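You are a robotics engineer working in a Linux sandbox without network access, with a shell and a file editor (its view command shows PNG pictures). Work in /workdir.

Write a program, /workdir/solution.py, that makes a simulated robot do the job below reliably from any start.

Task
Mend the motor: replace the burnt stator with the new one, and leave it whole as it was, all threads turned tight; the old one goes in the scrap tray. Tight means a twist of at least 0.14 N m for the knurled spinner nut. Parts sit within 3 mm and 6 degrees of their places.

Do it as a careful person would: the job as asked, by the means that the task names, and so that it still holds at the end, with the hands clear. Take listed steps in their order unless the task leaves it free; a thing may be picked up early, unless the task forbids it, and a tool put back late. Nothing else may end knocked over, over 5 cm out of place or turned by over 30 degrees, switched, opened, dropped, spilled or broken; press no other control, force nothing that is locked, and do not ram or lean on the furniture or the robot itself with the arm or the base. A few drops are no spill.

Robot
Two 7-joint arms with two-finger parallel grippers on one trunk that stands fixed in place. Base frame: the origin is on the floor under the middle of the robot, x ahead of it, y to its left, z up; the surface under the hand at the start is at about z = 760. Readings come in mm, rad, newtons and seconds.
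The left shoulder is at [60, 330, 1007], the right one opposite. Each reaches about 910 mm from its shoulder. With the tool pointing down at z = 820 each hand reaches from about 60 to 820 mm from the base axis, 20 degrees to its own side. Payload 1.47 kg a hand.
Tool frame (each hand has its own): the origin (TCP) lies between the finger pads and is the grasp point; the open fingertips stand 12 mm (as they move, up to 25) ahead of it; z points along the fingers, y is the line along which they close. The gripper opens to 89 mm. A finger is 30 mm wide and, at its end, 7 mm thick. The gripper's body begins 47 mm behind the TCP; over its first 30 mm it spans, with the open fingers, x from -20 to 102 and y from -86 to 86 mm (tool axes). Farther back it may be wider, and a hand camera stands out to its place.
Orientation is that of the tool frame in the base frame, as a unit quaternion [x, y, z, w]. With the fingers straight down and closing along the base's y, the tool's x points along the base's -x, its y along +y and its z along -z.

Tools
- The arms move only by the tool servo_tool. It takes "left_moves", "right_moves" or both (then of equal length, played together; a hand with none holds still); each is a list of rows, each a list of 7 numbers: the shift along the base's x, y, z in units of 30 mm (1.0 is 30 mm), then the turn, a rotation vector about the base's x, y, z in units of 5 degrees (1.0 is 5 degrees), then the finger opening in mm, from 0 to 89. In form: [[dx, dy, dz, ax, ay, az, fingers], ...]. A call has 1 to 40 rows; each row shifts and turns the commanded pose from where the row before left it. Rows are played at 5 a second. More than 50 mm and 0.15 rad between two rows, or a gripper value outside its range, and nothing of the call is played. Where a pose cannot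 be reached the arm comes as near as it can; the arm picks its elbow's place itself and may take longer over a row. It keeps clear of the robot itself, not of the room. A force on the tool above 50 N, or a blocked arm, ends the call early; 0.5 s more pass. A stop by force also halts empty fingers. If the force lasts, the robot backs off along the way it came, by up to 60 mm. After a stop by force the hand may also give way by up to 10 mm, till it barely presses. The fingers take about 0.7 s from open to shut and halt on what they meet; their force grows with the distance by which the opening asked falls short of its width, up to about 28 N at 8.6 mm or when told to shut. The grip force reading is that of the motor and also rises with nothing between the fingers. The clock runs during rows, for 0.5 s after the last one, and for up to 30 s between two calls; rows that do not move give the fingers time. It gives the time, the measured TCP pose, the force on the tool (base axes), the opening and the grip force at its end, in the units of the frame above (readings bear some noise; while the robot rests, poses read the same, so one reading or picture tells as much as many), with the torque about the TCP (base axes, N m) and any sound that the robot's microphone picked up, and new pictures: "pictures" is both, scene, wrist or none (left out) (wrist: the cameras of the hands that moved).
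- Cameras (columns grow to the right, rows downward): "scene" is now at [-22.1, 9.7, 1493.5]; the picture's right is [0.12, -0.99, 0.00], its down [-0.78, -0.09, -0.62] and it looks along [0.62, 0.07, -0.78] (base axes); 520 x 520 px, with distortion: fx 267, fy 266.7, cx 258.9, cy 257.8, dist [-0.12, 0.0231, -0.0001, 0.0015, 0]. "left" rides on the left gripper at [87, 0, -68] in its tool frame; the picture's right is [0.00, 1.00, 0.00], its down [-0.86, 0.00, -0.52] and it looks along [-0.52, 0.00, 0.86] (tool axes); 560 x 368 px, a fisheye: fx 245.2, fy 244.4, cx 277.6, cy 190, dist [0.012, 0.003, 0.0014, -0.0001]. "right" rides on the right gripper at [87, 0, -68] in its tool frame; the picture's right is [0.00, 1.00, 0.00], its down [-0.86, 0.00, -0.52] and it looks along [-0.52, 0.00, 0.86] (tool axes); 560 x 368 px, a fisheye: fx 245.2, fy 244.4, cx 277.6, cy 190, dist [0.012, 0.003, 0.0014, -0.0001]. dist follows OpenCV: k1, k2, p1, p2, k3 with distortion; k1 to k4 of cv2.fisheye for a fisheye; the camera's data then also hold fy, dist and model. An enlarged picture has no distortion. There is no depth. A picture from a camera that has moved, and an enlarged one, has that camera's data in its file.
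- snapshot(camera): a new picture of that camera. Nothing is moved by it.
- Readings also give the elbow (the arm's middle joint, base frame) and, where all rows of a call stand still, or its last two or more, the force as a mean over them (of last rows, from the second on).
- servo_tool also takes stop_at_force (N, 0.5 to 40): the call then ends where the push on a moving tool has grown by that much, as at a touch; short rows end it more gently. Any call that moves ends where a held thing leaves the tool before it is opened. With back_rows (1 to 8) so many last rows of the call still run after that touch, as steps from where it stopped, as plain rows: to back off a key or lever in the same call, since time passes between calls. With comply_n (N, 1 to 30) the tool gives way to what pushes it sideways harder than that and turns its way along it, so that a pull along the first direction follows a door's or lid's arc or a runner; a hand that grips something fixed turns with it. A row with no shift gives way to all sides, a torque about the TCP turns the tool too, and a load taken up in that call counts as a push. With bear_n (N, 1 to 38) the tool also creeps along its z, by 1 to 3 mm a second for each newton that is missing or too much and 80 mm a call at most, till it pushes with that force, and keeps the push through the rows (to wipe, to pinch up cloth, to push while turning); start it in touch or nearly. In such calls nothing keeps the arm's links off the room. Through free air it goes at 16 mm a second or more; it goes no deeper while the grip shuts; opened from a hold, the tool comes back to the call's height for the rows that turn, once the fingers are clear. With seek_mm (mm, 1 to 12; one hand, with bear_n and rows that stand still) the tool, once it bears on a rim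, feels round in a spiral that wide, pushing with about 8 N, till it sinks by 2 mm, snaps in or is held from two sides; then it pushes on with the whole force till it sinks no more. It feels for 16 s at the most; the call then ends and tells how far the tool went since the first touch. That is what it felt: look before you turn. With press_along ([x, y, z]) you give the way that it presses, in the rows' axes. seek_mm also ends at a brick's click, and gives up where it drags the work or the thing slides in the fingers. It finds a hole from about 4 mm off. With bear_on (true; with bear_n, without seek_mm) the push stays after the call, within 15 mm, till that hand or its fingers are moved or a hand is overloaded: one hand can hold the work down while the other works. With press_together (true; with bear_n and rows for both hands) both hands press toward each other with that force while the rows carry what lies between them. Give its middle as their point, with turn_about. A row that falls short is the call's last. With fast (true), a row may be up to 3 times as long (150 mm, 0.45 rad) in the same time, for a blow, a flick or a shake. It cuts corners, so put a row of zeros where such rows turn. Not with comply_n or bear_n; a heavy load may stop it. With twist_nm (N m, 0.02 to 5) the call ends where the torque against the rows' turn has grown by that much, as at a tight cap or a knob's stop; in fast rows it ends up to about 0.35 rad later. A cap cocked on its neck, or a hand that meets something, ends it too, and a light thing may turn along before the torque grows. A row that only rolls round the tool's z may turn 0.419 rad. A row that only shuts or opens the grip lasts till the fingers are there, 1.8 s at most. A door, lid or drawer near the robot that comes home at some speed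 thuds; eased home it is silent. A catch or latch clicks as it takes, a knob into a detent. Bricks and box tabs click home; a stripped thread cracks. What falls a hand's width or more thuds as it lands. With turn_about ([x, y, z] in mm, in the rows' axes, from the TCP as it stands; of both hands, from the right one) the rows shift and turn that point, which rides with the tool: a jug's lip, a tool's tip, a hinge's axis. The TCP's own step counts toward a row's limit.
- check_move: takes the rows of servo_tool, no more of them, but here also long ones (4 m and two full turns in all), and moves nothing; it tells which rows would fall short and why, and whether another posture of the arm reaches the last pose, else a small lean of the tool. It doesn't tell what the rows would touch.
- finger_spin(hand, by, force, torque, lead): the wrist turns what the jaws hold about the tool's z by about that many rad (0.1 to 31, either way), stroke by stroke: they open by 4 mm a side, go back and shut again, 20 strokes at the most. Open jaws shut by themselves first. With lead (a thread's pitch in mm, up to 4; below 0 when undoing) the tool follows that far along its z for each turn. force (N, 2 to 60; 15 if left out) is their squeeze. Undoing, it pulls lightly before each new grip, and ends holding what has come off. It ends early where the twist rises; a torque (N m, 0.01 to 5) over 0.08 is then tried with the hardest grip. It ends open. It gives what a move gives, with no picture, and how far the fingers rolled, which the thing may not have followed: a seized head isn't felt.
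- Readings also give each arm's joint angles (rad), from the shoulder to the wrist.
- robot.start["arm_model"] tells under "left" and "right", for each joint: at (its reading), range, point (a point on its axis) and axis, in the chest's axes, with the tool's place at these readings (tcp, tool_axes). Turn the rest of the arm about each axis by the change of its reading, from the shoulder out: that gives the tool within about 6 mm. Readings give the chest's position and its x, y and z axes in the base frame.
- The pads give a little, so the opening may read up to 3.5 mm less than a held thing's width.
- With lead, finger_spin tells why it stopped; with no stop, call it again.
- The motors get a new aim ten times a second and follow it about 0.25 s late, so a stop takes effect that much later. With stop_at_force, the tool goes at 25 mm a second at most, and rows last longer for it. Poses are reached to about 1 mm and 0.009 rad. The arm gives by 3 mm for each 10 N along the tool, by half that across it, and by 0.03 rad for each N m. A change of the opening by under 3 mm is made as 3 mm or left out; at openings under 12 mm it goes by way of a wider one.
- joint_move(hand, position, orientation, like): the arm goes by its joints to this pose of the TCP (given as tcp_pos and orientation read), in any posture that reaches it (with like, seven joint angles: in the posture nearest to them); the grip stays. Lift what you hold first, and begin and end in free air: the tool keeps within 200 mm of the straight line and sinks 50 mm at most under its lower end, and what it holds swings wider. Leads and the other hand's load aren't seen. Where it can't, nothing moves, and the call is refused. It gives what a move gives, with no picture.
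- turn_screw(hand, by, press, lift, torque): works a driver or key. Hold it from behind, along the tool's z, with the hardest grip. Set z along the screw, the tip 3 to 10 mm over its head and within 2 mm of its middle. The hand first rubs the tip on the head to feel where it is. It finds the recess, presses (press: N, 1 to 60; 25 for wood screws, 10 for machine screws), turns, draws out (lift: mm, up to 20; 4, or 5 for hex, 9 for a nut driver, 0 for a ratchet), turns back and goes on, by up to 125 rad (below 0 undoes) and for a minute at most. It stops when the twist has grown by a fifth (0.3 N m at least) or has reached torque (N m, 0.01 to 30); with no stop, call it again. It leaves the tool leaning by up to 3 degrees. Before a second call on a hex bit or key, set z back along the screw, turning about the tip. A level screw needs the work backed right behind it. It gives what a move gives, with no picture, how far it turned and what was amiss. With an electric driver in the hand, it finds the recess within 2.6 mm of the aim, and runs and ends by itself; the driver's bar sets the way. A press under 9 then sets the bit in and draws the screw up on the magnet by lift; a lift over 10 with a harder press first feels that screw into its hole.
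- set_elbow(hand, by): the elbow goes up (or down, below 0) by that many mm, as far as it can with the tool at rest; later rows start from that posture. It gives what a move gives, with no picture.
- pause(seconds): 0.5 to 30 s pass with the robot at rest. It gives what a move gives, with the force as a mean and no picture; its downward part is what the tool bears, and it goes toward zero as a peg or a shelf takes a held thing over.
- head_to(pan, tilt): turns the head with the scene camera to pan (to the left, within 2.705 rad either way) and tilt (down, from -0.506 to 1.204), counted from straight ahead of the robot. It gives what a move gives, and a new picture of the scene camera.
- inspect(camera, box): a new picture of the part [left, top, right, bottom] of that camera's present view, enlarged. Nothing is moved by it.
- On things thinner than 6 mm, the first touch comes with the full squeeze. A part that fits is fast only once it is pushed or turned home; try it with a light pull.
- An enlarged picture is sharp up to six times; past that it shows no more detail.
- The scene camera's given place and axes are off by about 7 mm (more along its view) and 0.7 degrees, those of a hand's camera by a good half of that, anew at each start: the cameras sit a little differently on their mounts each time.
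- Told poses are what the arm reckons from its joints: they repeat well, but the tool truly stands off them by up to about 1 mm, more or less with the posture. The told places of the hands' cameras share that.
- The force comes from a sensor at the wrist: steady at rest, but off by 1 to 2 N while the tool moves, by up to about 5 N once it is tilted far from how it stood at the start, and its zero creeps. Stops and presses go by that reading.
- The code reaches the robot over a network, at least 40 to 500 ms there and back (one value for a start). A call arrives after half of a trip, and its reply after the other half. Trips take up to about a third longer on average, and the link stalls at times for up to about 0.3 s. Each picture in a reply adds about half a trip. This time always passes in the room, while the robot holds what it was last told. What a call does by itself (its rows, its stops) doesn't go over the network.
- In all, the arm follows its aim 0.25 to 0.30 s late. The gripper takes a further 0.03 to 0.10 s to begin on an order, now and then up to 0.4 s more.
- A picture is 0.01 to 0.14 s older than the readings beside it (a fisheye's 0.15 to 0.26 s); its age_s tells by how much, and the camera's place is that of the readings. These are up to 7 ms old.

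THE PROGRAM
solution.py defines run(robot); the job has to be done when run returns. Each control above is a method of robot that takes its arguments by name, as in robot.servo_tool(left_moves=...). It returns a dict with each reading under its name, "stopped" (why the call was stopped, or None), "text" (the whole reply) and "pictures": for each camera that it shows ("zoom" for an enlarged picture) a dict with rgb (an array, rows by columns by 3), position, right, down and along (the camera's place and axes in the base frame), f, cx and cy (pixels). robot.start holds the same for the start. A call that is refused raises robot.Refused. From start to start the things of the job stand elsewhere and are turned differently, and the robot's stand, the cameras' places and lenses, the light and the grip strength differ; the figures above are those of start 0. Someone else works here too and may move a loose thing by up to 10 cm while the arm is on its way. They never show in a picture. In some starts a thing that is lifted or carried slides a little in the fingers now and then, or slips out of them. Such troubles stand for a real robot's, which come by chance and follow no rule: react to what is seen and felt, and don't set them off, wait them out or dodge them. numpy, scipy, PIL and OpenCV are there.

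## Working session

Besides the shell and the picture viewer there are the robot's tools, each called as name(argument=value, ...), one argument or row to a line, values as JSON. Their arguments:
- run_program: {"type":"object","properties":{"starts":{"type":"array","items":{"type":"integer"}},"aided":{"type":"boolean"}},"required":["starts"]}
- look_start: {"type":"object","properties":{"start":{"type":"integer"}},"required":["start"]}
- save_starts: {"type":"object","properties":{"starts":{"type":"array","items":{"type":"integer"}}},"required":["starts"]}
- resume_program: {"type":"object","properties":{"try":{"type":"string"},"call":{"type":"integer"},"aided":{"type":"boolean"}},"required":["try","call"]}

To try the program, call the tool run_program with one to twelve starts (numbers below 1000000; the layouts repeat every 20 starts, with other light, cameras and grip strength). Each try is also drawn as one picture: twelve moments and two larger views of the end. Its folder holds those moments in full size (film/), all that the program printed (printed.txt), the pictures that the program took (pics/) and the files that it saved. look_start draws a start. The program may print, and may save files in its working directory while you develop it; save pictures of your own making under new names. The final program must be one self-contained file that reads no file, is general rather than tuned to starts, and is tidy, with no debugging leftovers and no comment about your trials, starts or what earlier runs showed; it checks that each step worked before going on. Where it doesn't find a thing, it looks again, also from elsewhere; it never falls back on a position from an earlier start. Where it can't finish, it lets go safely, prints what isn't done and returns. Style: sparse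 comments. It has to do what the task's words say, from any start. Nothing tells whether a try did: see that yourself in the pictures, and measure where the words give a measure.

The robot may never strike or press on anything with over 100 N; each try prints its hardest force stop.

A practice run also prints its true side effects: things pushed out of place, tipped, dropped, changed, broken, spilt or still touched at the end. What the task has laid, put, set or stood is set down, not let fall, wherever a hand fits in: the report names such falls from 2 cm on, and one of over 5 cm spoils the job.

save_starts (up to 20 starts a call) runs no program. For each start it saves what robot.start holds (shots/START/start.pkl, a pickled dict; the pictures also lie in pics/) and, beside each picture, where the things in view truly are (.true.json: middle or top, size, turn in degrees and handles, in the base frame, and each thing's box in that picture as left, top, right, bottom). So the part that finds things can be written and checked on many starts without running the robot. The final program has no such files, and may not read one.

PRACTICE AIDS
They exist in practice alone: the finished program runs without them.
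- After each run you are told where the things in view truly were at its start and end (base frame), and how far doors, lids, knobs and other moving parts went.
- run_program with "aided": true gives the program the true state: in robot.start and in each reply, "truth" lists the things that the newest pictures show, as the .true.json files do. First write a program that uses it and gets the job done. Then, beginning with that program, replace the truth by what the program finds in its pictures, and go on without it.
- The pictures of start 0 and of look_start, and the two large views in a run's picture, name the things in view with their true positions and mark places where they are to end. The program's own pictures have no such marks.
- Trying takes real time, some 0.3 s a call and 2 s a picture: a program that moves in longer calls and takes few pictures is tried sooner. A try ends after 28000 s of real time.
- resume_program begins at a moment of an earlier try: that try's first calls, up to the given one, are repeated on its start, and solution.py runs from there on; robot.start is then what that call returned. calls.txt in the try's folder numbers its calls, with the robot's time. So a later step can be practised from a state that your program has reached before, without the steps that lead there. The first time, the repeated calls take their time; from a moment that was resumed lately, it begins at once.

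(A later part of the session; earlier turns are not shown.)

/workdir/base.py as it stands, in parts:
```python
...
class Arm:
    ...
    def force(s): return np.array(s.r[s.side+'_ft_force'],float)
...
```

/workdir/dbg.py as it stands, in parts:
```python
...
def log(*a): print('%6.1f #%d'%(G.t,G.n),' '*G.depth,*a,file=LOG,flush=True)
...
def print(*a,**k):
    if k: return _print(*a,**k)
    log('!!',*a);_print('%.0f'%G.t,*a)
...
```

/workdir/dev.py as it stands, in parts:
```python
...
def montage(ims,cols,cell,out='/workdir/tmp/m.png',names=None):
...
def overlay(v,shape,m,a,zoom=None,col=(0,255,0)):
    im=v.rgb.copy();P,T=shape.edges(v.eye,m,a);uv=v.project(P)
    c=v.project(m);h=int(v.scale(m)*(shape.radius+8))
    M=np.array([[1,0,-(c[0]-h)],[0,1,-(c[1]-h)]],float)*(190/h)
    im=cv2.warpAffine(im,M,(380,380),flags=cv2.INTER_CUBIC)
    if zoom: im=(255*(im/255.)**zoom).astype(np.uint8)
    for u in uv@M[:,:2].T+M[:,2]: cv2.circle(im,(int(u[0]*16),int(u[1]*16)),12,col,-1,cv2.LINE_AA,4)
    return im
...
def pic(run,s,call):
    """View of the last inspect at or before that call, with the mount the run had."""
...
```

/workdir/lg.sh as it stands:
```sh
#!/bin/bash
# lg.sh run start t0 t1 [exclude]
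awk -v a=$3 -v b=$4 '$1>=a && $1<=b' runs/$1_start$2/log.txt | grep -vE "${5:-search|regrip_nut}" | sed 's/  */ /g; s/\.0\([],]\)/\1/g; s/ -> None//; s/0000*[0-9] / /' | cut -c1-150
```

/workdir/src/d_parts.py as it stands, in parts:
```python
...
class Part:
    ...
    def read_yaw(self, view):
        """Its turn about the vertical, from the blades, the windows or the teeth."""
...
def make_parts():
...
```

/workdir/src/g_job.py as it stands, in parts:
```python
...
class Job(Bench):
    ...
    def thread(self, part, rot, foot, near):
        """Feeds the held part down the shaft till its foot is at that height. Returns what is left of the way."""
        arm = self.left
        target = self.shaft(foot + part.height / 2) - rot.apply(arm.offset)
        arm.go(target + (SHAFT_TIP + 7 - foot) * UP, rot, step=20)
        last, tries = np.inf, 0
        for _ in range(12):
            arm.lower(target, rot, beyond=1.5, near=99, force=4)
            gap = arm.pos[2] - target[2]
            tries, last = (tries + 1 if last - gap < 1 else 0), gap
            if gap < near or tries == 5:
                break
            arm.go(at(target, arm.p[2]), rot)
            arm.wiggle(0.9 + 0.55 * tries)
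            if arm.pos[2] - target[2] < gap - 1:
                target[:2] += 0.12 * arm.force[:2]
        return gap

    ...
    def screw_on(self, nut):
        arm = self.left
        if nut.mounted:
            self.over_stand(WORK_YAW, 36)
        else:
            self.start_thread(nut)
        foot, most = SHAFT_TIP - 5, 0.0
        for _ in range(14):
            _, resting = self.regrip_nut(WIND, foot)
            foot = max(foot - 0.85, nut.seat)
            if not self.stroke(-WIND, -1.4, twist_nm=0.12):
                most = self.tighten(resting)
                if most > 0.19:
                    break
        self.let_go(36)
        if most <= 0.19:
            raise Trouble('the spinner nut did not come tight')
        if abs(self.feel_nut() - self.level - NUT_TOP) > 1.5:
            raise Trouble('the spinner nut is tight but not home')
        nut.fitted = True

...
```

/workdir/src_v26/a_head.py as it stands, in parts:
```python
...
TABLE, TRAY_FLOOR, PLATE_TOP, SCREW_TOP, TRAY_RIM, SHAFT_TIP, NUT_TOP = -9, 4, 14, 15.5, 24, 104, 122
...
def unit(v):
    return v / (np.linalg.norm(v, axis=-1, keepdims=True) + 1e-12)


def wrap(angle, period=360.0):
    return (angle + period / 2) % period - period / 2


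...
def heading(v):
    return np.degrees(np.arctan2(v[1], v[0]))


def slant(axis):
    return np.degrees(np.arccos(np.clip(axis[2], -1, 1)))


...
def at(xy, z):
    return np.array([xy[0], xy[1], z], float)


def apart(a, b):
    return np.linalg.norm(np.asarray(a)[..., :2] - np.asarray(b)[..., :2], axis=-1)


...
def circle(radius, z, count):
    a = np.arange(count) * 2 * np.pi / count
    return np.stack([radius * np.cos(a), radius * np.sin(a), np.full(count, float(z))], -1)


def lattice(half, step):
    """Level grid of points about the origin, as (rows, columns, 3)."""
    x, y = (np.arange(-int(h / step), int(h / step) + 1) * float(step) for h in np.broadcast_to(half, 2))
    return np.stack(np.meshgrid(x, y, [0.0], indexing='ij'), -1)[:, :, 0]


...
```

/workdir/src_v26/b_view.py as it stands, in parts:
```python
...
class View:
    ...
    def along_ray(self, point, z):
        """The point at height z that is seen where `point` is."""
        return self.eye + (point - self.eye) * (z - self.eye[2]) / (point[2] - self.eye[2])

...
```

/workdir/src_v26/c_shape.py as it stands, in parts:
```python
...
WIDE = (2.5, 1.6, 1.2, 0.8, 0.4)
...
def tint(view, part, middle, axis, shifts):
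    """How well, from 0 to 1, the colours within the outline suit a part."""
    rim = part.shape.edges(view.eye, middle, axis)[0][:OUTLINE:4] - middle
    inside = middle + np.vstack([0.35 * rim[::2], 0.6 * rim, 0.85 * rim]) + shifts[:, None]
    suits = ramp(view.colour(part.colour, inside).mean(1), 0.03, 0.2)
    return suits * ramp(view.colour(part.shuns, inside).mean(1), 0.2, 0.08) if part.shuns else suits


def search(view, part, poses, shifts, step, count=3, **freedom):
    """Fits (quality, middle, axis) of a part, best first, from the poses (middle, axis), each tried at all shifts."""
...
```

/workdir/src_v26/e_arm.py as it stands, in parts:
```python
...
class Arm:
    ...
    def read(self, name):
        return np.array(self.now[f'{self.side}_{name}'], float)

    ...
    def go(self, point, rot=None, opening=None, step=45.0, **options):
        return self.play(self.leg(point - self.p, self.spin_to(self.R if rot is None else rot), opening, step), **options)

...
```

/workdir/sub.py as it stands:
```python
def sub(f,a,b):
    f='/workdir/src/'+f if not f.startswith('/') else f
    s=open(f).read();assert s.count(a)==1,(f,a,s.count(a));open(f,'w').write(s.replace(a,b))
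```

```bash
cd /workdir && cat > tmp/ry.py <<'E'
exec(open('/workdir/dev.py').read())
import re,collections
PP=make_parts();D={'propeller':PP[2],'bell':PP[3],'new':PP[5]}
E=collections.defaultdict(list)
for f in sorted(glob.glob('runs/03[78]*/log.txt')):
    run,s=re.search(r'(\d+)_start(\d+)',f).groups()
    L=open(f).read().split('\n')
    for i,l in enumerate(L):
        m=re.search(r'#(\d+) +regard L -> (\w+).*T \(\[.*\], (\S+), (\d+)\)',l)
        if not m: continue
        k=re.search(r'search (\w+) 1 q \S+ \[(.*?)\]',L[i-1])
        if k[1] not in D: continue
        p=D[k[1]];p.middle=np.array(k[2].split(),float)
        p.read_yaw(pic(run,int(s),int(m[1]))('L'))
        E[k[1]].append(round(float(wrap(p.yaw-float(m[3]),p.period)),1))
for k in E: print(k,E[k])
E
python tmp/ry.py
```

```text
new [-2.3, 1.2, -1.5, 0.2, -0.4, 0.6, 1.7, 0.5, -0.4, -0.1, 0.0, 1.8, 0.0, 1.3, 1.1, -0.2, -2.6, -0.5, 0.2, -1.1, -0.9, 0.8, 0.6, 0.1, 0.0, -0.4]
bell [8.7, 0.3, 1.7, 1.2, 1.4, 1.4, 1.4, 0.8, -0.2, 1.5, 1.9, 0.6, 0.9, 3.6, 0.1, -0.1, -0.2, -0.4, 1.3, 2.1, 1.7, 0.6, 0.6, 5.0, 1.1]
propeller [-0.2, 2.1, 1.2, -0.4, 0.6, 1.9, 0.6, 0.5, 0.8, 1.5, 2.2, 1.8, 3.0, 0.8, 0.3, -0.8, 0.6, -0.1, 0.1, 3.1, 1.0, -0.7, 0.2, 0.9, 1.4, 0.6, 1.7, -0.6, -1.0, -0.9, 0.1]
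```

```bash
cd /workdir && grep -E "slipped" runs/0{1,2}*/log.txt runs/037*/log.txt runs/038*/log.txt 2>/dev/null | grep -v "02[2-9]_" | cut -c1-130; ./lg.sh 038 183 100 165 'screws|see_stand|stroke|regrip' ; sed -n '/#7[2-7] /p' runs/038_start183/cl.txt | cut -c1-170
```

```text
runs/018_start10/log.txt: 182.2 #96  !! AGAIN the propeller slipped out of the fingers
runs/018_start10/log.txt: 198.2 #106  !! AGAIN the propeller slipped out of the fingers
runs/019_start101/log.txt: 294.3 #189  !! AGAIN the propeller slipped out of the fingers
runs/019_start112/log.txt: 139.8 #77  !! AGAIN the spinner nut slipped out of the fingers
runs/021_start120/log.txt: 144.0 #92  !! AGAIN the drive washer slipped out of the fingers
runs/021_start120/log.txt: 185.3 #124  !! AGAIN the propeller slipped out of the fingers
runs/021_start121/log.txt: 153.9 #93  !! AGAIN the drive washer slipped out of the fingers
runs/021_start122/log.txt: 178.0 #92  !! AGAIN the drive washer slipped out of the fingers
runs/021_start122/log.txt: 230.2 #121  !! AGAIN the propeller slipped out of the fingers
runs/021_start123/log.txt: 125.1 #81  !! AGAIN the spinner nut slipped out of the fingers
runs/021_start123/log.txt: 162.1 #109  !! AGAIN the drive washer slipped out of the fingers
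runs/021_start123/log.txt: 251.9 #167  !! AGAIN the burnt stator slipped out of the fingers
runs/021_start123/log.txt: 333.0 #227  !! AGAIN the bell slipped out of the fingers
runs/021_start126/log.txt: 131.6 #80  !! AGAIN the spinner nut slipped out of the fingers
runs/021_start126/log.txt: 171.6 #108  !! AGAIN the drive washer slipped out of the fingers
runs/021_start126/log.txt: 237.5 #149  !! AGAIN the bell slipped out of the fingers
runs/021_start126/log.txt: 289.4 #181  !! AGAIN the burnt stator slipped out of the fingers
runs/021_start126/log.txt: 380.6 #234  !! AGAIN the new stator slipped out of the fingers
runs/021_start127/log.txt: 173.8 #106  !! AGAIN the propeller slipped out of the fingers
runs/021_start127/log.txt: 275.1 #171  !! AGAIN the bell slipped out of the fingers
runs/021_start127/log.txt: 389.3 #244  !! AGAIN the bell slipped out of the fingers
runs/021_start131/log.txt: 120.4 #79  !! AGAIN the spinner nut slipped out of the fingers
runs/037_start161/log.txt: 400.2 #247  !! Again: the drive washer slipped out of the fingers
runs/037_start162/log.txt: 193.4 #117  !! Again: the bell slipped out of the fingers
runs/037_start162/log.txt: 236.3 #144  !! Again: the burnt stator slipped out of the fingers
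runs/037_start164/log.txt: 277.2 #156  !! Again: the new stator slipped out of the fingers
runs/037_start170/log.txt: 255.3 #151  !! Again: the new stator slipped out of the fingers
runs/038_start183/log.txt: 120.9 #76  !! Again: the spinner nut slipped out of the fingers
 116.0 #73 > set_aside nut
 116.0 #73 > put L [461.8 356.4 769.2]
 119.8 #75 !! STOP stopped in row 12 (left hand): the held thing left the tool; the commanded pose is now the measured one
 119.8 #75 !! SOUND ['heard: thud']
 120.9 #76 !! Again: the spinner nut slipped out of the fingers
 120.9 #76 > set_aside nut
 123.1 #79 search nut 30 q 0.54 [549.5 365.9 783.6] d tilt 0.0
 123.1 #79 search nut 14 q 0.40 [555.1 361.3 772.9] d tilt 0.0
 123.1 #79 spot nut -> ([549.5 365.9 783.6],[545.7 364.9 783.4],[555.1 361.3 772.9]) T ([551, 365, 783], -41, 0)
 126.6 #82 search nut 1 q 0.51 [550.4 365.5 782.8] d [ 0.8 -0.4 -0.8] tilt 1.6
 126.6 #82 search nut 32 q 0.52 [550.6 363.5 776.5] d tilt 21.4
 126.6 #82 examine L nut -> True [550.4 365.7 783.2] yaw -53.2 tilt 0.0 T ([551, 365, 783], -41, 0)
 132.4 #85 search nut 1 q 0.62 [550. 365.3 783.2] d [-0.4 -0.4 0.1] tilt 1.2
 132.4 #85 examine L nut -> True [550. 365.2 783.2] yaw -53.2 tilt 0.0 T ([551, 365, 783], -41, 0)
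 137.4 #87 lower -> -0.06 [550.4 365.3 795.8] [-0.7 0. 0.2]
 139.7 #89 grasp L nut w 23.5 yaw -90 off [-0. -0. 12.5]
 139.7 #89 > put L [461.8 356.4 769.2]
 146.0 #92 lower -> 0.10 [462.3 356.8 795.8] [-0.3 0. 0. ]
 147.6 #93 > set_aside washer
 152.2 #98 search shaft 1 q 0.72 [456.4 195.6 861.2] d [-1. -0.5 0. ] tilt 0.0
 152.2 #98 search washer 1 q 0.76 [456.6 195.6 858.7] d [ 0.2 -0.1 -0.5] tilt 0.0
 152.2 #98 on_shaft washer -> -0.50 [456.4 195.6] yaw 0.0 T ([457, 196, 859], -90, 0)
 157.4 #100 lower -> -0.10 [456.1 195.6 881.2] [-0.3 0.2 0.1]
 160.5 #102 grasp L washer w 21.6 yaw -90 off [-0.1 -0. 22.5]
 160.5 #102 > put L [461.9 411.4 769.2]
115.0 #72 l servo 1 [457.2 196.3 902.4] F [-0.2  0.3  0.1] M [-0.04, -0.04, 0.0] w 23.5 j7 161 el 315  
116.0 #73 l servo 2 [457.1 196.3 909.7] F [-0.4  0.2 -0.1] M [-0.03, -0.06, 0.0] w 23.5 j7 161 el 315  
116.9 #74 l servo 1 [457.3 196.3 926.9] F [0.1 0.  0.1] M [0.0, 0.02, -0.01] w 23.5 j7 160 el 316  
119.8 #75 l servo 13 [462.4 357.3 894.4] F [-0.5  0.   0.7] M [0.0, -0.08, 0.01] w 0.0 j7 87 el 331 stopped in row 12 (left hand): the held thing left the tool; 
120.9 #76 l pause 0 [462.3 357.3 894.2] F [-0.3  0.2  0. ] M [-0.03, -0.05, 0.01] w 0.0 j7 87 el 331  
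122.0 #77 l servo 2 [461.4 357.3 941.8] F [-0.4  0.2  0.2] M [-0.02, -0.06, 0.0] w 88.3 j7 86 el 330  
```

```bash
cd /workdir && grep -hE "examine|on_shaft" runs/0[123]*/log.txt | grep -oE "(examine [LR]|on_shaft) \w+ .*T \(\[.*\], \S+, [0-9]+\)" | sed -E 's/(examine [LR]|on_shaft) (\w+) .*, ([0-9]+)\)/\2 \3/' | awk '$2>8' | sort | uniq -c; grep -lE "(examine [LR]|on_shaft) (washer|new|propeller|nut).*, (1[0-9][0-9]|[6-9][0-9])\)$" runs/*/log.txt; cat drop.py
```

```text
     28 bell 180
      3 bell 23
      3 bell 25
      2 burnt 180
      2 burnt 28
      4 burnt 36
      3 new 180
      1 new 19
      5 new 20
      2 new 21
     19 nut 108
      9 nut 90
      2 propeller 10
      3 propeller 180
runs/035_start144/log.txt
runs/035_start148/log.txt
runs/035_start153/log.txt
runs/037_start164/log.txt

_play=Arm.play
class D: rng=None; P=0.45; n=0; most=9; only=None
def play(self,rows,**o):
    if D.rng is None: D.rng=np.random.default_rng(int(abs(self.robot.start['pictures']['left']['rgb'].astype(np.int64).sum()))+SEED)
    if self.held and not o and len(rows)>=7 and D.n<D.most and (D.only is None or self.held.name in D.only) and self.p[2]>900 and np.linalg.norm(np.array(rows)[:,:2].sum(0))>30 and D.rng.random()<D.P:
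        k=D.rng.integers(0,len(rows)-2);rows=np.array(rows[:k+3],float);part=self.held;rows[k+1:,6]=2*part.radius+14;D.n+=1
        p0=self.p+rows[:k+2,:3].sum(0)
        self.held=None;_play(self,rows);_play(self,self.leg(opening=0)*3);self.held=part
        self.robot.pause(seconds=1.5);self.robot.snapshot(camera='scene');t=tr(part)
        if not t: self.robot.snapshot(camera=self.side);t=tr(part)
        log('DROP',short(part),'at',np.round(G.job.stand.local(p0)),'->',t and (np.round(G.job.stand.local(np.array(t[0]))),t[1:]))
        return _play(self,self.leg())
    return _play(self,rows,**o)
Arm.play=play
SEED=0
```

```bash
cd /workdir && grep -E "(examine [LR]|on_shaft|regard L) .*, (1[0-9][0-9]|[6-9][0-9])\)$" runs/037_start164/log.txt runs/035_start148/log.txt | cut -c1-190; grep -h "DROP" runs/*/log.txt | cut -c1-130; ls runs/037_start164; cat runs/037_start164/printed.txt
```

```text
runs/037_start164/log.txt: 283.3 #163   on_shaft new -> None [507.6 195.8] yaw -91.6 T ([534.0, 81.0, 777.0], -44.0, 180)
runs/037_start164/log.txt: 291.1 #169   examine L new -> True [534.6  80.4 776.9] yaw -13.7 tilt 0.0  T ([534.0, 81.0, 777.0], -44.0, 180)
runs/037_start164/log.txt: 304.5 #178   regard L -> True [ 0.4  0.6 20. ] tilt 0.3 w 40.9 pos [507.7 195.1 927.5] T ([508.0, 196.0, 908.0], -30.0, 180)
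runs/037_start164/log.txt: 315.4 #185   on_shaft new -> -0.61 [507.4 195.9] yaw -0.4 T ([507.0, 196.0, 828.0], -30.0, 180)
runs/035_start148/log.txt: 169.3 #111   examine L propeller -> True [505.  265.  774.6] yaw 85.6 tilt 0.0  T ([505.0, 266.0, 774.0], -95.0, 180)
runs/035_start148/log.txt: 420.2 #274   examine L propeller -> True [496.9 303.3 774.6] yaw 90.2 tilt 0.0  T ([497.0, 304.0, 774.0], -90.0, 180)
runs/035_start148/log.txt: 431.6 #283   regard L -> True [ 0.2  0.6 20.5] tilt 0.4 w 22.1 pos [557.   95.3 926.8] T ([557.0, 96.0, 906.0], -90.0, 180)
runs/035_start148/log.txt: 444.4 #293   on_shaft propeller -> -0.58 [557.4  95.6] yaw 90.0 T ([557.0, 96.0, 849.0], -90.0, 180)
 143.1 #91    DROP washer at [  3. 144. 158.] -> (array([  6., 186.,   4.]), (-91.0, 0))
 184.3 #123    DROP propeller at [-26.  90. 158.] -> (array([-63.,  58.,   5.]), (-105.0, 0))
 152.6 #92    DROP washer at [  3. 143. 158.] -> (array([-26.,  87.,   4.]), (-157.0, 0))
 176.2 #91    DROP washer at [  5. 215.  93.] -> (array([  4., 228.,   4.]), (-36.0, 0))
 228.3 #120    DROP propeller at [-34. 120. 158.] -> (array([-66.,  75.,   5.]), (-83.0, 0))
 124.2 #80    DROP nut at [  5. 161.  93.] -> (array([  6., 162.,  15.]), (-34.0, 0))
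 161.2 #108    DROP washer at [  5. 216. 158.] -> (array([  4., 228.,   5.]), (-90.0, 0))
 251.0 #166    DROP burnt at [  10. -131.  166.] -> (array([  11., -116.,    9.]), (-89.0, 0))
 332.1 #226   DROP bell at [  3.  72. 158.] -> (array([-6., 80., 22.]), (-124.0, 23))
 130.4 #79    DROP nut at [  5. 160. 126.] -> (array([  5., 159.,  14.]), (-52.0, 0))
 170.4 #107    DROP washer at [  5. 216. 125.] -> (array([  5., 215.,   4.]), (-95.0, 0))
 236.3 #148    DROP bell at [  6. 178. 158.] -> (array([ 17., 104.,  12.]), (117.0, 180))
 288.2 #180    DROP burnt at [-45. -97. 158.] -> (array([ -31., -126.,    8.]), (111.0, 180))
 379.4 #233   DROP new at [ -67. -149.  158.] -> (array([ -68., -158.,    8.]), (-86.0, 0))
 172.7 #105    DROP propeller at [-59. 210.  92.] -> (array([-63., 211.,   5.]), (-91.0, 0))
 274.0 #170    DROP bell at [ 11. 286. 127.] -> (array([ -2., 282.,  12.]), (-91.0, 0))
 388.1 #243   DROP bell at [  3.  71. 158.] -> (array([-0., 79., 22.]), (-93.0, 25))
 119.5 #78    DROP nut at [  2.  64. 158.] -> (array([113.,  82.,   5.]), (-115.0, 0))
 140.8 #92    DROP washer at [  5. 215. 158.] -> (array([  6., 231.,   5.]), (-91.0, 0))
 234.0 #150    DROP burnt at [  12. -164.  167.] -> (array([  14., -142.,   18.]), (-89.0, 28))
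 359.1 #240   DROP propeller at [-43. 150. 158.] -> (array([-42., 151.,   8.]), (-95.0, 10))
 128.7 #78    DROP nut at [  2.  64. 158.] -> (array([116., 111.,   2.]), (23.0, 108))
 231.2 #143      DROP washer at [  4. 143. 158.] -> (array([  2., 138.,   4.]), (-76.0, 0))
 519.7 #326       DROP propeller at [-60. 210. 125.] -> (array([-62., 210.,   5.]), (-92.0, 0))
 624.0 #400       DROP propeller at [-60. 211. 158.] -> (array([-51., 196.,   5.]), (-87.0, 0))
 144.8 #94    DROP washer at [  2. 108. 158.] -> (array([ 71., 109.,   5.]), (-160.0, 0))
 244.2 #155    DROP burnt at [ -60. -130.  126.] -> (array([ -54., -126.,    9.]), (-89.0, 0))
 412.1 #258   DROP new at [ 34. 132. 158.] -> (array([ 39., 155.,   9.]), (-101.0, 0))
 440.8 #277   DROP new at [  8.  31. 158.] -> (array([13., 55., 23.]), (16.0, 0))
 162.8 #104    DROP propeller at [-51. 179. 158.] -> (array([-51., 171.,   5.]), (-95.0, 180))
 206.9 #133    DROP bell at [ 10. 285.  97.] -> (array([  9., 289.,  12.]), (-89.0, 0))
 253.1 #164    DROP burnt at [-45. -98. 158.] -> (array([-51., -64.,  18.]), (-82.0, 36))
 147.2 #79    DROP nut at [  5. 160.  93.] -> (array([  3., 160.,  14.]), (-47.0, 0))
 344.0 #189   DROP bell at [  1.  36. 158.] -> (array([ 2., 51., 26.]), (-90.0, 0))
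 136.7 #79    DROP nut at [  1.  32. 158.] -> (array([124., 160.,   4.]), (145.0, 90))
 345.9 #190      DROP washer at [  5. 215. 158.] -> (array([ 10., 214.,   5.]), (-86.0, 0))
 388.6 #218    DROP propeller at [-60. 211. 158.] -> (array([-54., 198.,   6.]), (-91.0, 0))
 235.4 #118    DROP bell at [ 10. 285. 158.] -> (array([ 12., 298.,  12.]), (-90.0, 0))
 349.6 #178   DROP new at [ 81.   2. 158.] -> (array([80.,  1.,  8.]), (-26.0, 0))
 385.0 #197   DROP new at [ 79.   1. 158.] -> (array([77.,  0.,  8.]), (59.0, 0))
 170.6 #110    DROP propeller at [-59. 211.  93.] -> (array([-60., 211.,   5.]), (-97.0, 0))
 287.5 #185     DROP new at [ 45. 169. 158.] -> (array([ 47., 161.,   8.]), (-54.0, 0))
calls.txt
cl.txt
film
film.png
log.txt
pics
printed.txt
solution.py
277 Again: the new stator slipped out of the fingers
594 The motor is mended
```

```bash
cd /workdir && rm -f tmp/m.png && grep -E "(examine L|regard L|on_shaft) (new|->)" runs/037_start164/log.txt | cut -c1-120 | head -8; grep -E "examine L propeller" runs/035_start14[36]/log.txt | cut -c1-150; cat > tmp/fl.py <<'E'
exec(open('/workdir/dev.py').read())
import re
def calls(run,s,pat): return [int(re.search(r'#(\d+)',l)[1]) for l in open(f'runs/{run}_start{s}/log.txt') if re.search(pat,l)]
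a=calls('037',164,'examine L new');print(a)
b=calls('037',168,'examine L propeller');c=calls('037',168,'on_shaft propeller')
S=[('037',164,a[0]),('037',164,169),('035',148,274),('037',168,b[0]),('035',148,293),('035',148,calls('035',148,'on_shaft propeller')[0])]
montage([pic(*k)('L').rgb for k in S],3,520,names=S)
E
python tmp/fl.py
```

```text
 257.2 #145   examine L new -> True [552.3  78.9 776.9] yaw -13.3 tilt 0.0  T ([552.0, 79.0, 777.0], 136.0, 0)
 262.9 #149   examine L new -> True [552.2  79.  776.9] yaw -13.4 tilt 0.0  T ([552.0, 79.0, 777.0], 136.0, 0)
 283.3 #163   on_shaft new -> None [507.6 195.8] yaw -91.6 T ([534.0, 81.0, 777.0], -44.0, 180)
 291.1 #169   examine L new -> True [534.6  80.4 776.9] yaw -13.7 tilt 0.0  T ([534.0, 81.0, 777.0], -44.0, 180)
 304.5 #178   regard L -> True [ 0.4  0.6 20. ] tilt 0.3 w 40.9 pos [507.7 195.1 927.5] T ([508.0, 196.0, 908.0], -30.0,
 315.4 #185   on_shaft new -> -0.61 [507.4 195.9] yaw -0.4 T ([507.0, 196.0, 828.0], -30.0, 180)
 333.7 #197   regard L -> True [ 0.5  0.6 20.6] tilt 0.2 w 47.7 pos [507.8 195.6 927.9] T ([508.0, 196.0, 907.0], -91.0,
 380.3 #228   regard L -> True [-0.8  0.7 20. ] tilt 0.2 w 22.0 pos [506.9 195.6 926.1] T ([507.0, 196.0, 907.0], -91.0,
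runs/035_start143/log.txt: 346.6 #231   examine L propeller -> True [395.8 406.4 773.8] yaw 90.2 tilt 0.0  T ([397.0, 407.0, 774.0], -90.0, 0)
runs/035_start143/log.txt: 366.9 #247   examine L propeller -> True [412.9 346.8 774.9] yaw 83.9 tilt 10.2  T ([414.0, 347.0, 776.0], -95.0, 10)
runs/035_start143/log.txt: 375.4 #252   examine L propeller -> True [413.  346.4 774.9] yaw 84.9 tilt 10.0  T ([414.0, 347.0, 776.0], -95.0, 10)
runs/035_start146/log.txt: 509.3 #332   examine L propeller -> True [445.  256.2 774. ] yaw 89.2 tilt 0.0  T ([446.0, 257.0, 774.0], -91.0, 0)
[145, 149, 169]
```

View /workdir/tmp/m.png

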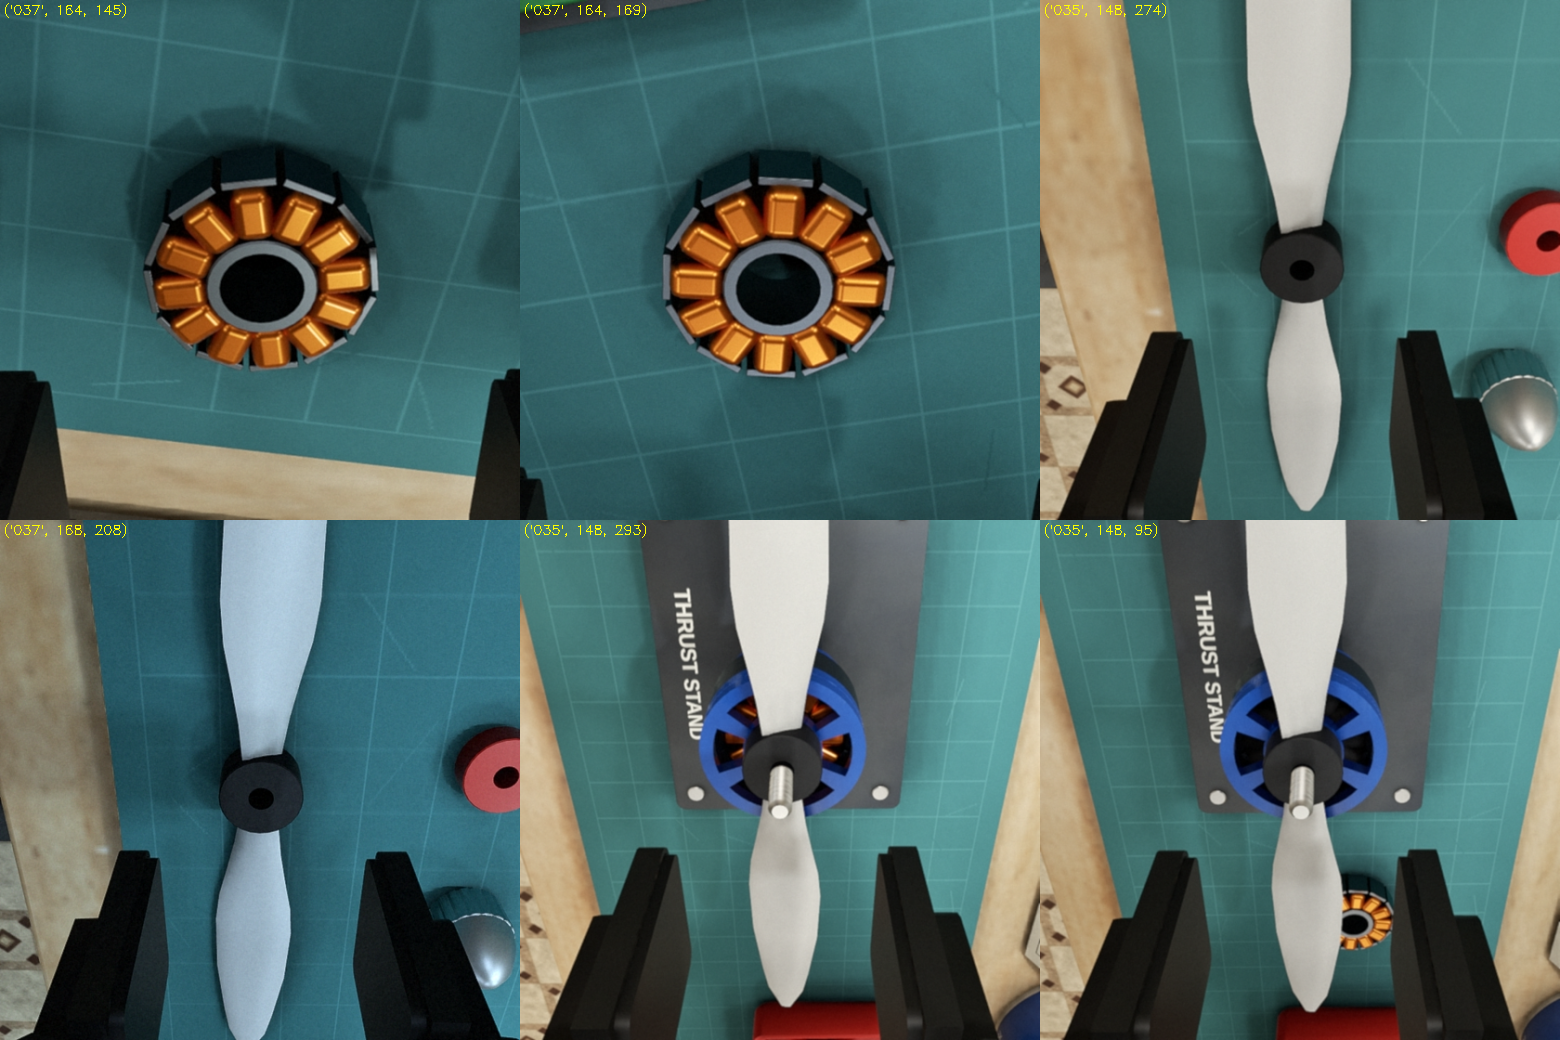

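```bash
cd /workdir && python - <<'E'
from sub import sub
sub('g_job.py','''        last, tries = np.inf, 0
''','''        resting, last, tries = arm.force, np.inf, 0
''')
sub('g_job.py','''            arm.go(at(target, arm.p[2]), rot)
            arm.wiggle''','''            if foot + gap < SHAFT_TIP - 8:
                target[:2] = (arm.pos + 0.25 * (arm.force - resting))[:2]
            arm.go(at(target, arm.p[2]), rot)
            arm.wiggle''')
sub('g_job.py','''                target[:2] += 0.12 * arm.force[:2]''','''                target[:2] += 0.2 * (arm.force - resting)[:2]''')
sub('g_job.py','''- NUT_TOP) > 1.5:''','''- NUT_TOP) > 2:''')
E
awk 'length>120 {print FILENAME": "FNR": "length}' src/*.py | wc -l; awk 'length>120 {print FILENAME":"FNR": "$0}' src/*.py
```

```text
19
src/b_view.py:38:         return (uv[..., 0] > margin) & (uv[..., 0] < w - 1 - margin) & (uv[..., 1] > margin) & (uv[..., 1] < h - 1 - margin)
src/c_shape.py:77:             x = x - np.linalg.solve(slope.T * trust @ slope + np.diag(spread ** -2), slope.T * trust @ miss + x / spread ** 2)
src/d_parts.py:44:     dome = [(11.66 * (1 - t ** 1.64) ** 0.67, 11.2 + 16.8 * t) for t in (0.15, 0.3, 0.45, 0.6, 0.72, 0.82, 0.9, 0.96, 1)]
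src/d_parts.py:46:     washer, hub, bell = (Shape([(r, 0), (r, h)], [(r, h, 0, 90), (3.3, h, 90)]) for r, h in ((11, 8), (11, 11), (24, 25)))
src/d_parts.py:119:         score = (cv2.filter2D(evidence, -1, inside) - cv2.filter2D(red, -1, np.float32((out > 1) & (out < 10)))) / inside.sum()
src/e_arm.py:114:         return self.play(self.leg(point - self.p, self.spin_to(self.R if rot is None else rot), opening, step), **options)
src/f_bench.py:132:         found = least_squares(lambda x: np.ravel([(turn(x[2]).apply(SCREWS[k]) - point)[:2] + x[:2] for k, point in screws]),
src/f_bench.py:179:         return np.vstack(points + [part.top() for part in self.parts if part is not but and (part.placed or part.mounted)])
src/f_bench.py:236:             fits = search(view, part, poses, lattice(26, 1.6).reshape(-1, 3), 1.6, 6, slack=(3, 3, 1), reaches=(2.5, 1.5))
src/f_bench.py:268:             quality, middle, axis = next((f for f in fits if f[0] > needed and not self.sunk(part, *f[1:])), (quality, middle, axis))
src/f_bench.py:292:                 quality, tip, _ = search(view, SHAFT, poses, lattice(4, 0.5).reshape(-1, 3), 0.5, 5, slack=(2, 2, 0.01))[0]
src/f_bench.py:295:             quality, part.middle, _ = search(view, part, [(self.shaft(seated), UP)], heights, 1.0, slack=(0.8, 0.8, 2))[0]
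src/f_bench.py:296:             part.mounted = quality > (0.27 if part is self.propeller else 0.35) and apart(part.middle, self.stand.middle) < 2.5
src/f_bench.py:307:         """Brings a hand over a loose part, turned as it will grip it. Returns that arm, or None if the part is not there."""
src/f_bench.py:315:             if arm is last and abs(wrap(yaw - arm.facing)) < 11 and np.linalg.norm(arm.p - hover) < 30 and apart(arm.p, hover) < 10:
src/g_job.py:58:         """Frees the sides of the propeller's hub: takes a loose part away, or sweeps it along with a blade between open fingers."""
src/g_job.py:125:         arm.play(arm.leg(opening=opening) * 2 + arm.leg(UP * (self.level + TRAVEL - arm.p[2]), opening=opening, step=20))
src/g_job.py:139:         arm.play(arm.leg(opening=2 * part.radius + margin) * 2 + arm.leg(36 * UP, opening=2 * part.radius + margin, step=18))
src/g_job.py:250:         """Turns the gripped nut till the wrist is at that angle. The hand is drawn round the shaft, which shows its place."""
```

```bash
cd /workdir && rm -f tmp/m.png && cat > tmp/ly.py <<'E'
exec(open('/workdir/dev.py').read())
import re,time
nut=make_parts()[0]
ims=[];names=[]
for run,s in (('035',144),('035',153)):
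    seen=0
    for l in open(f'runs/{run}_start{s}/log.txt'):
        m=re.search(r'#(\d+) +examine ([LR]) nut -> (\w+) \[(.*?)\].*T \((\[.*\]), (\S+), (\d+)\)',l)
        if not m: continue
        mid=np.array(m[4].split(),float);T=np.array(eval(m[5]))
        if apart(mid,T)>25 or seen>=4: continue
        seen+=1
        v=pic(run,s,int(m[1]))(m[2]);t=time.time()
        z=760+12
        poses=[(v.along_ray(mid,z),unit(d)) for d in circle(1,-0.15,18)]
        q,mm,ax=search(v,nut,poses,lattice(18,1.5).reshape(-1,3),1.5,6,slack=(4,4,1.5),lean=10,reaches=WIDE)[0]
        print(s,m[1],m[3],'from',mid-T,'q %.2f'%q,'tint',tint(v,nut,mm,ax,np.zeros((1,3))),mm-T,'slant %.0f'%slant(ax),m[7],'head %.0f'%heading(ax),'%.1fs'%(time.time()-t))
        ims.append(overlay(v,nut.shape,mm,ax));names.append(f'{s} {m[1]} {q:.2f}')
montage(ims,4,380,names=names)
E
python tmp/ly.py; grep -h "spot nut" runs/035_start1{44,53}/log.txt | cut -c1-150 | head -8
```

```text
144 91 False from [-2.2 -0.5  2.8] q 0.61 tint [1.] [-0.88 -0.63  0.6 ] slant 109 108 head -72 0.5s
144 103 False from [-0.7  0.3  2.9] q 0.72 tint [1.] [-0.86 -0.6   0.31] slant 109 108 head -71 0.5s
153 99 False from [-1.2 -2.7  0.8] q 0.49 tint [1.] [ 0.13 -1.13  0.54] slant 92 90 head 55 0.5s
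153 105 False from [-4.2 -5.1  1.6] q 0.67 tint [1.] [-0.01 -1.65  0.1 ] slant 95 90 head 53 0.4s
153 122 False from [24.3 -4.8  1.8] q 0.32 tint [1.] [ 21.2  -11.94  -0.12] slant 93 90 head -98 0.6s
 132.1 #82   spot nut -> ([652.5 356.1 774.4],[619.8 307.3 774.1],[484.6 121.3 782.2]) T ([623.0, 307.0, 771.0], 23.0, 108)
 143.0 #88   spot nut -> ([620.8 306.5 773.8],[652.5 298.6 773.4],[624.8 310.5 773.2]) T ([623.0, 307.0, 771.0], 23.0, 108)
 151.9 #94   spot nut -> ([652.4 290.4 774. ],[624.2 312.1 773.6],[486.7 144.2 796.4]) T ([623.0, 307.0, 771.0], 23.0, 108)
 161.4 #100   spot nut -> ([622.3 307.3 773.9],[471.7 264.2 796.9],[620.  311.5 774. ]) T ([623.0, 307.0, 771.0], 23.0, 108)
 170.9 #106   spot nut -> ([357.8 -41.1 773.6],[358.5 -39.9 773.9],[365.8  53.7 773.3]) T ([623.0, 307.0, 771.0], 23.0, 108)
 178.4 #112   spot nut -> ([365.7 -72.  773.6],[ 364.6 -175.7  773.8]) T ([623.0, 307.0, 771.0], 23.0, 108)
 189.8 #118   spot nut -> ([621.  305.9 773.7],[652.9 299.  773.4],[625.1 310.9 773.4]) T ([623.0, 307.0, 771.0], 23.0, 108)
 199.5 #124   spot nut -> ([623.7 312.5 773.9],[620.5 307.4 774.2],[652.8 357.1 774.5]) T ([623.0, 307.0, 771.0], 23.0, 108)
```

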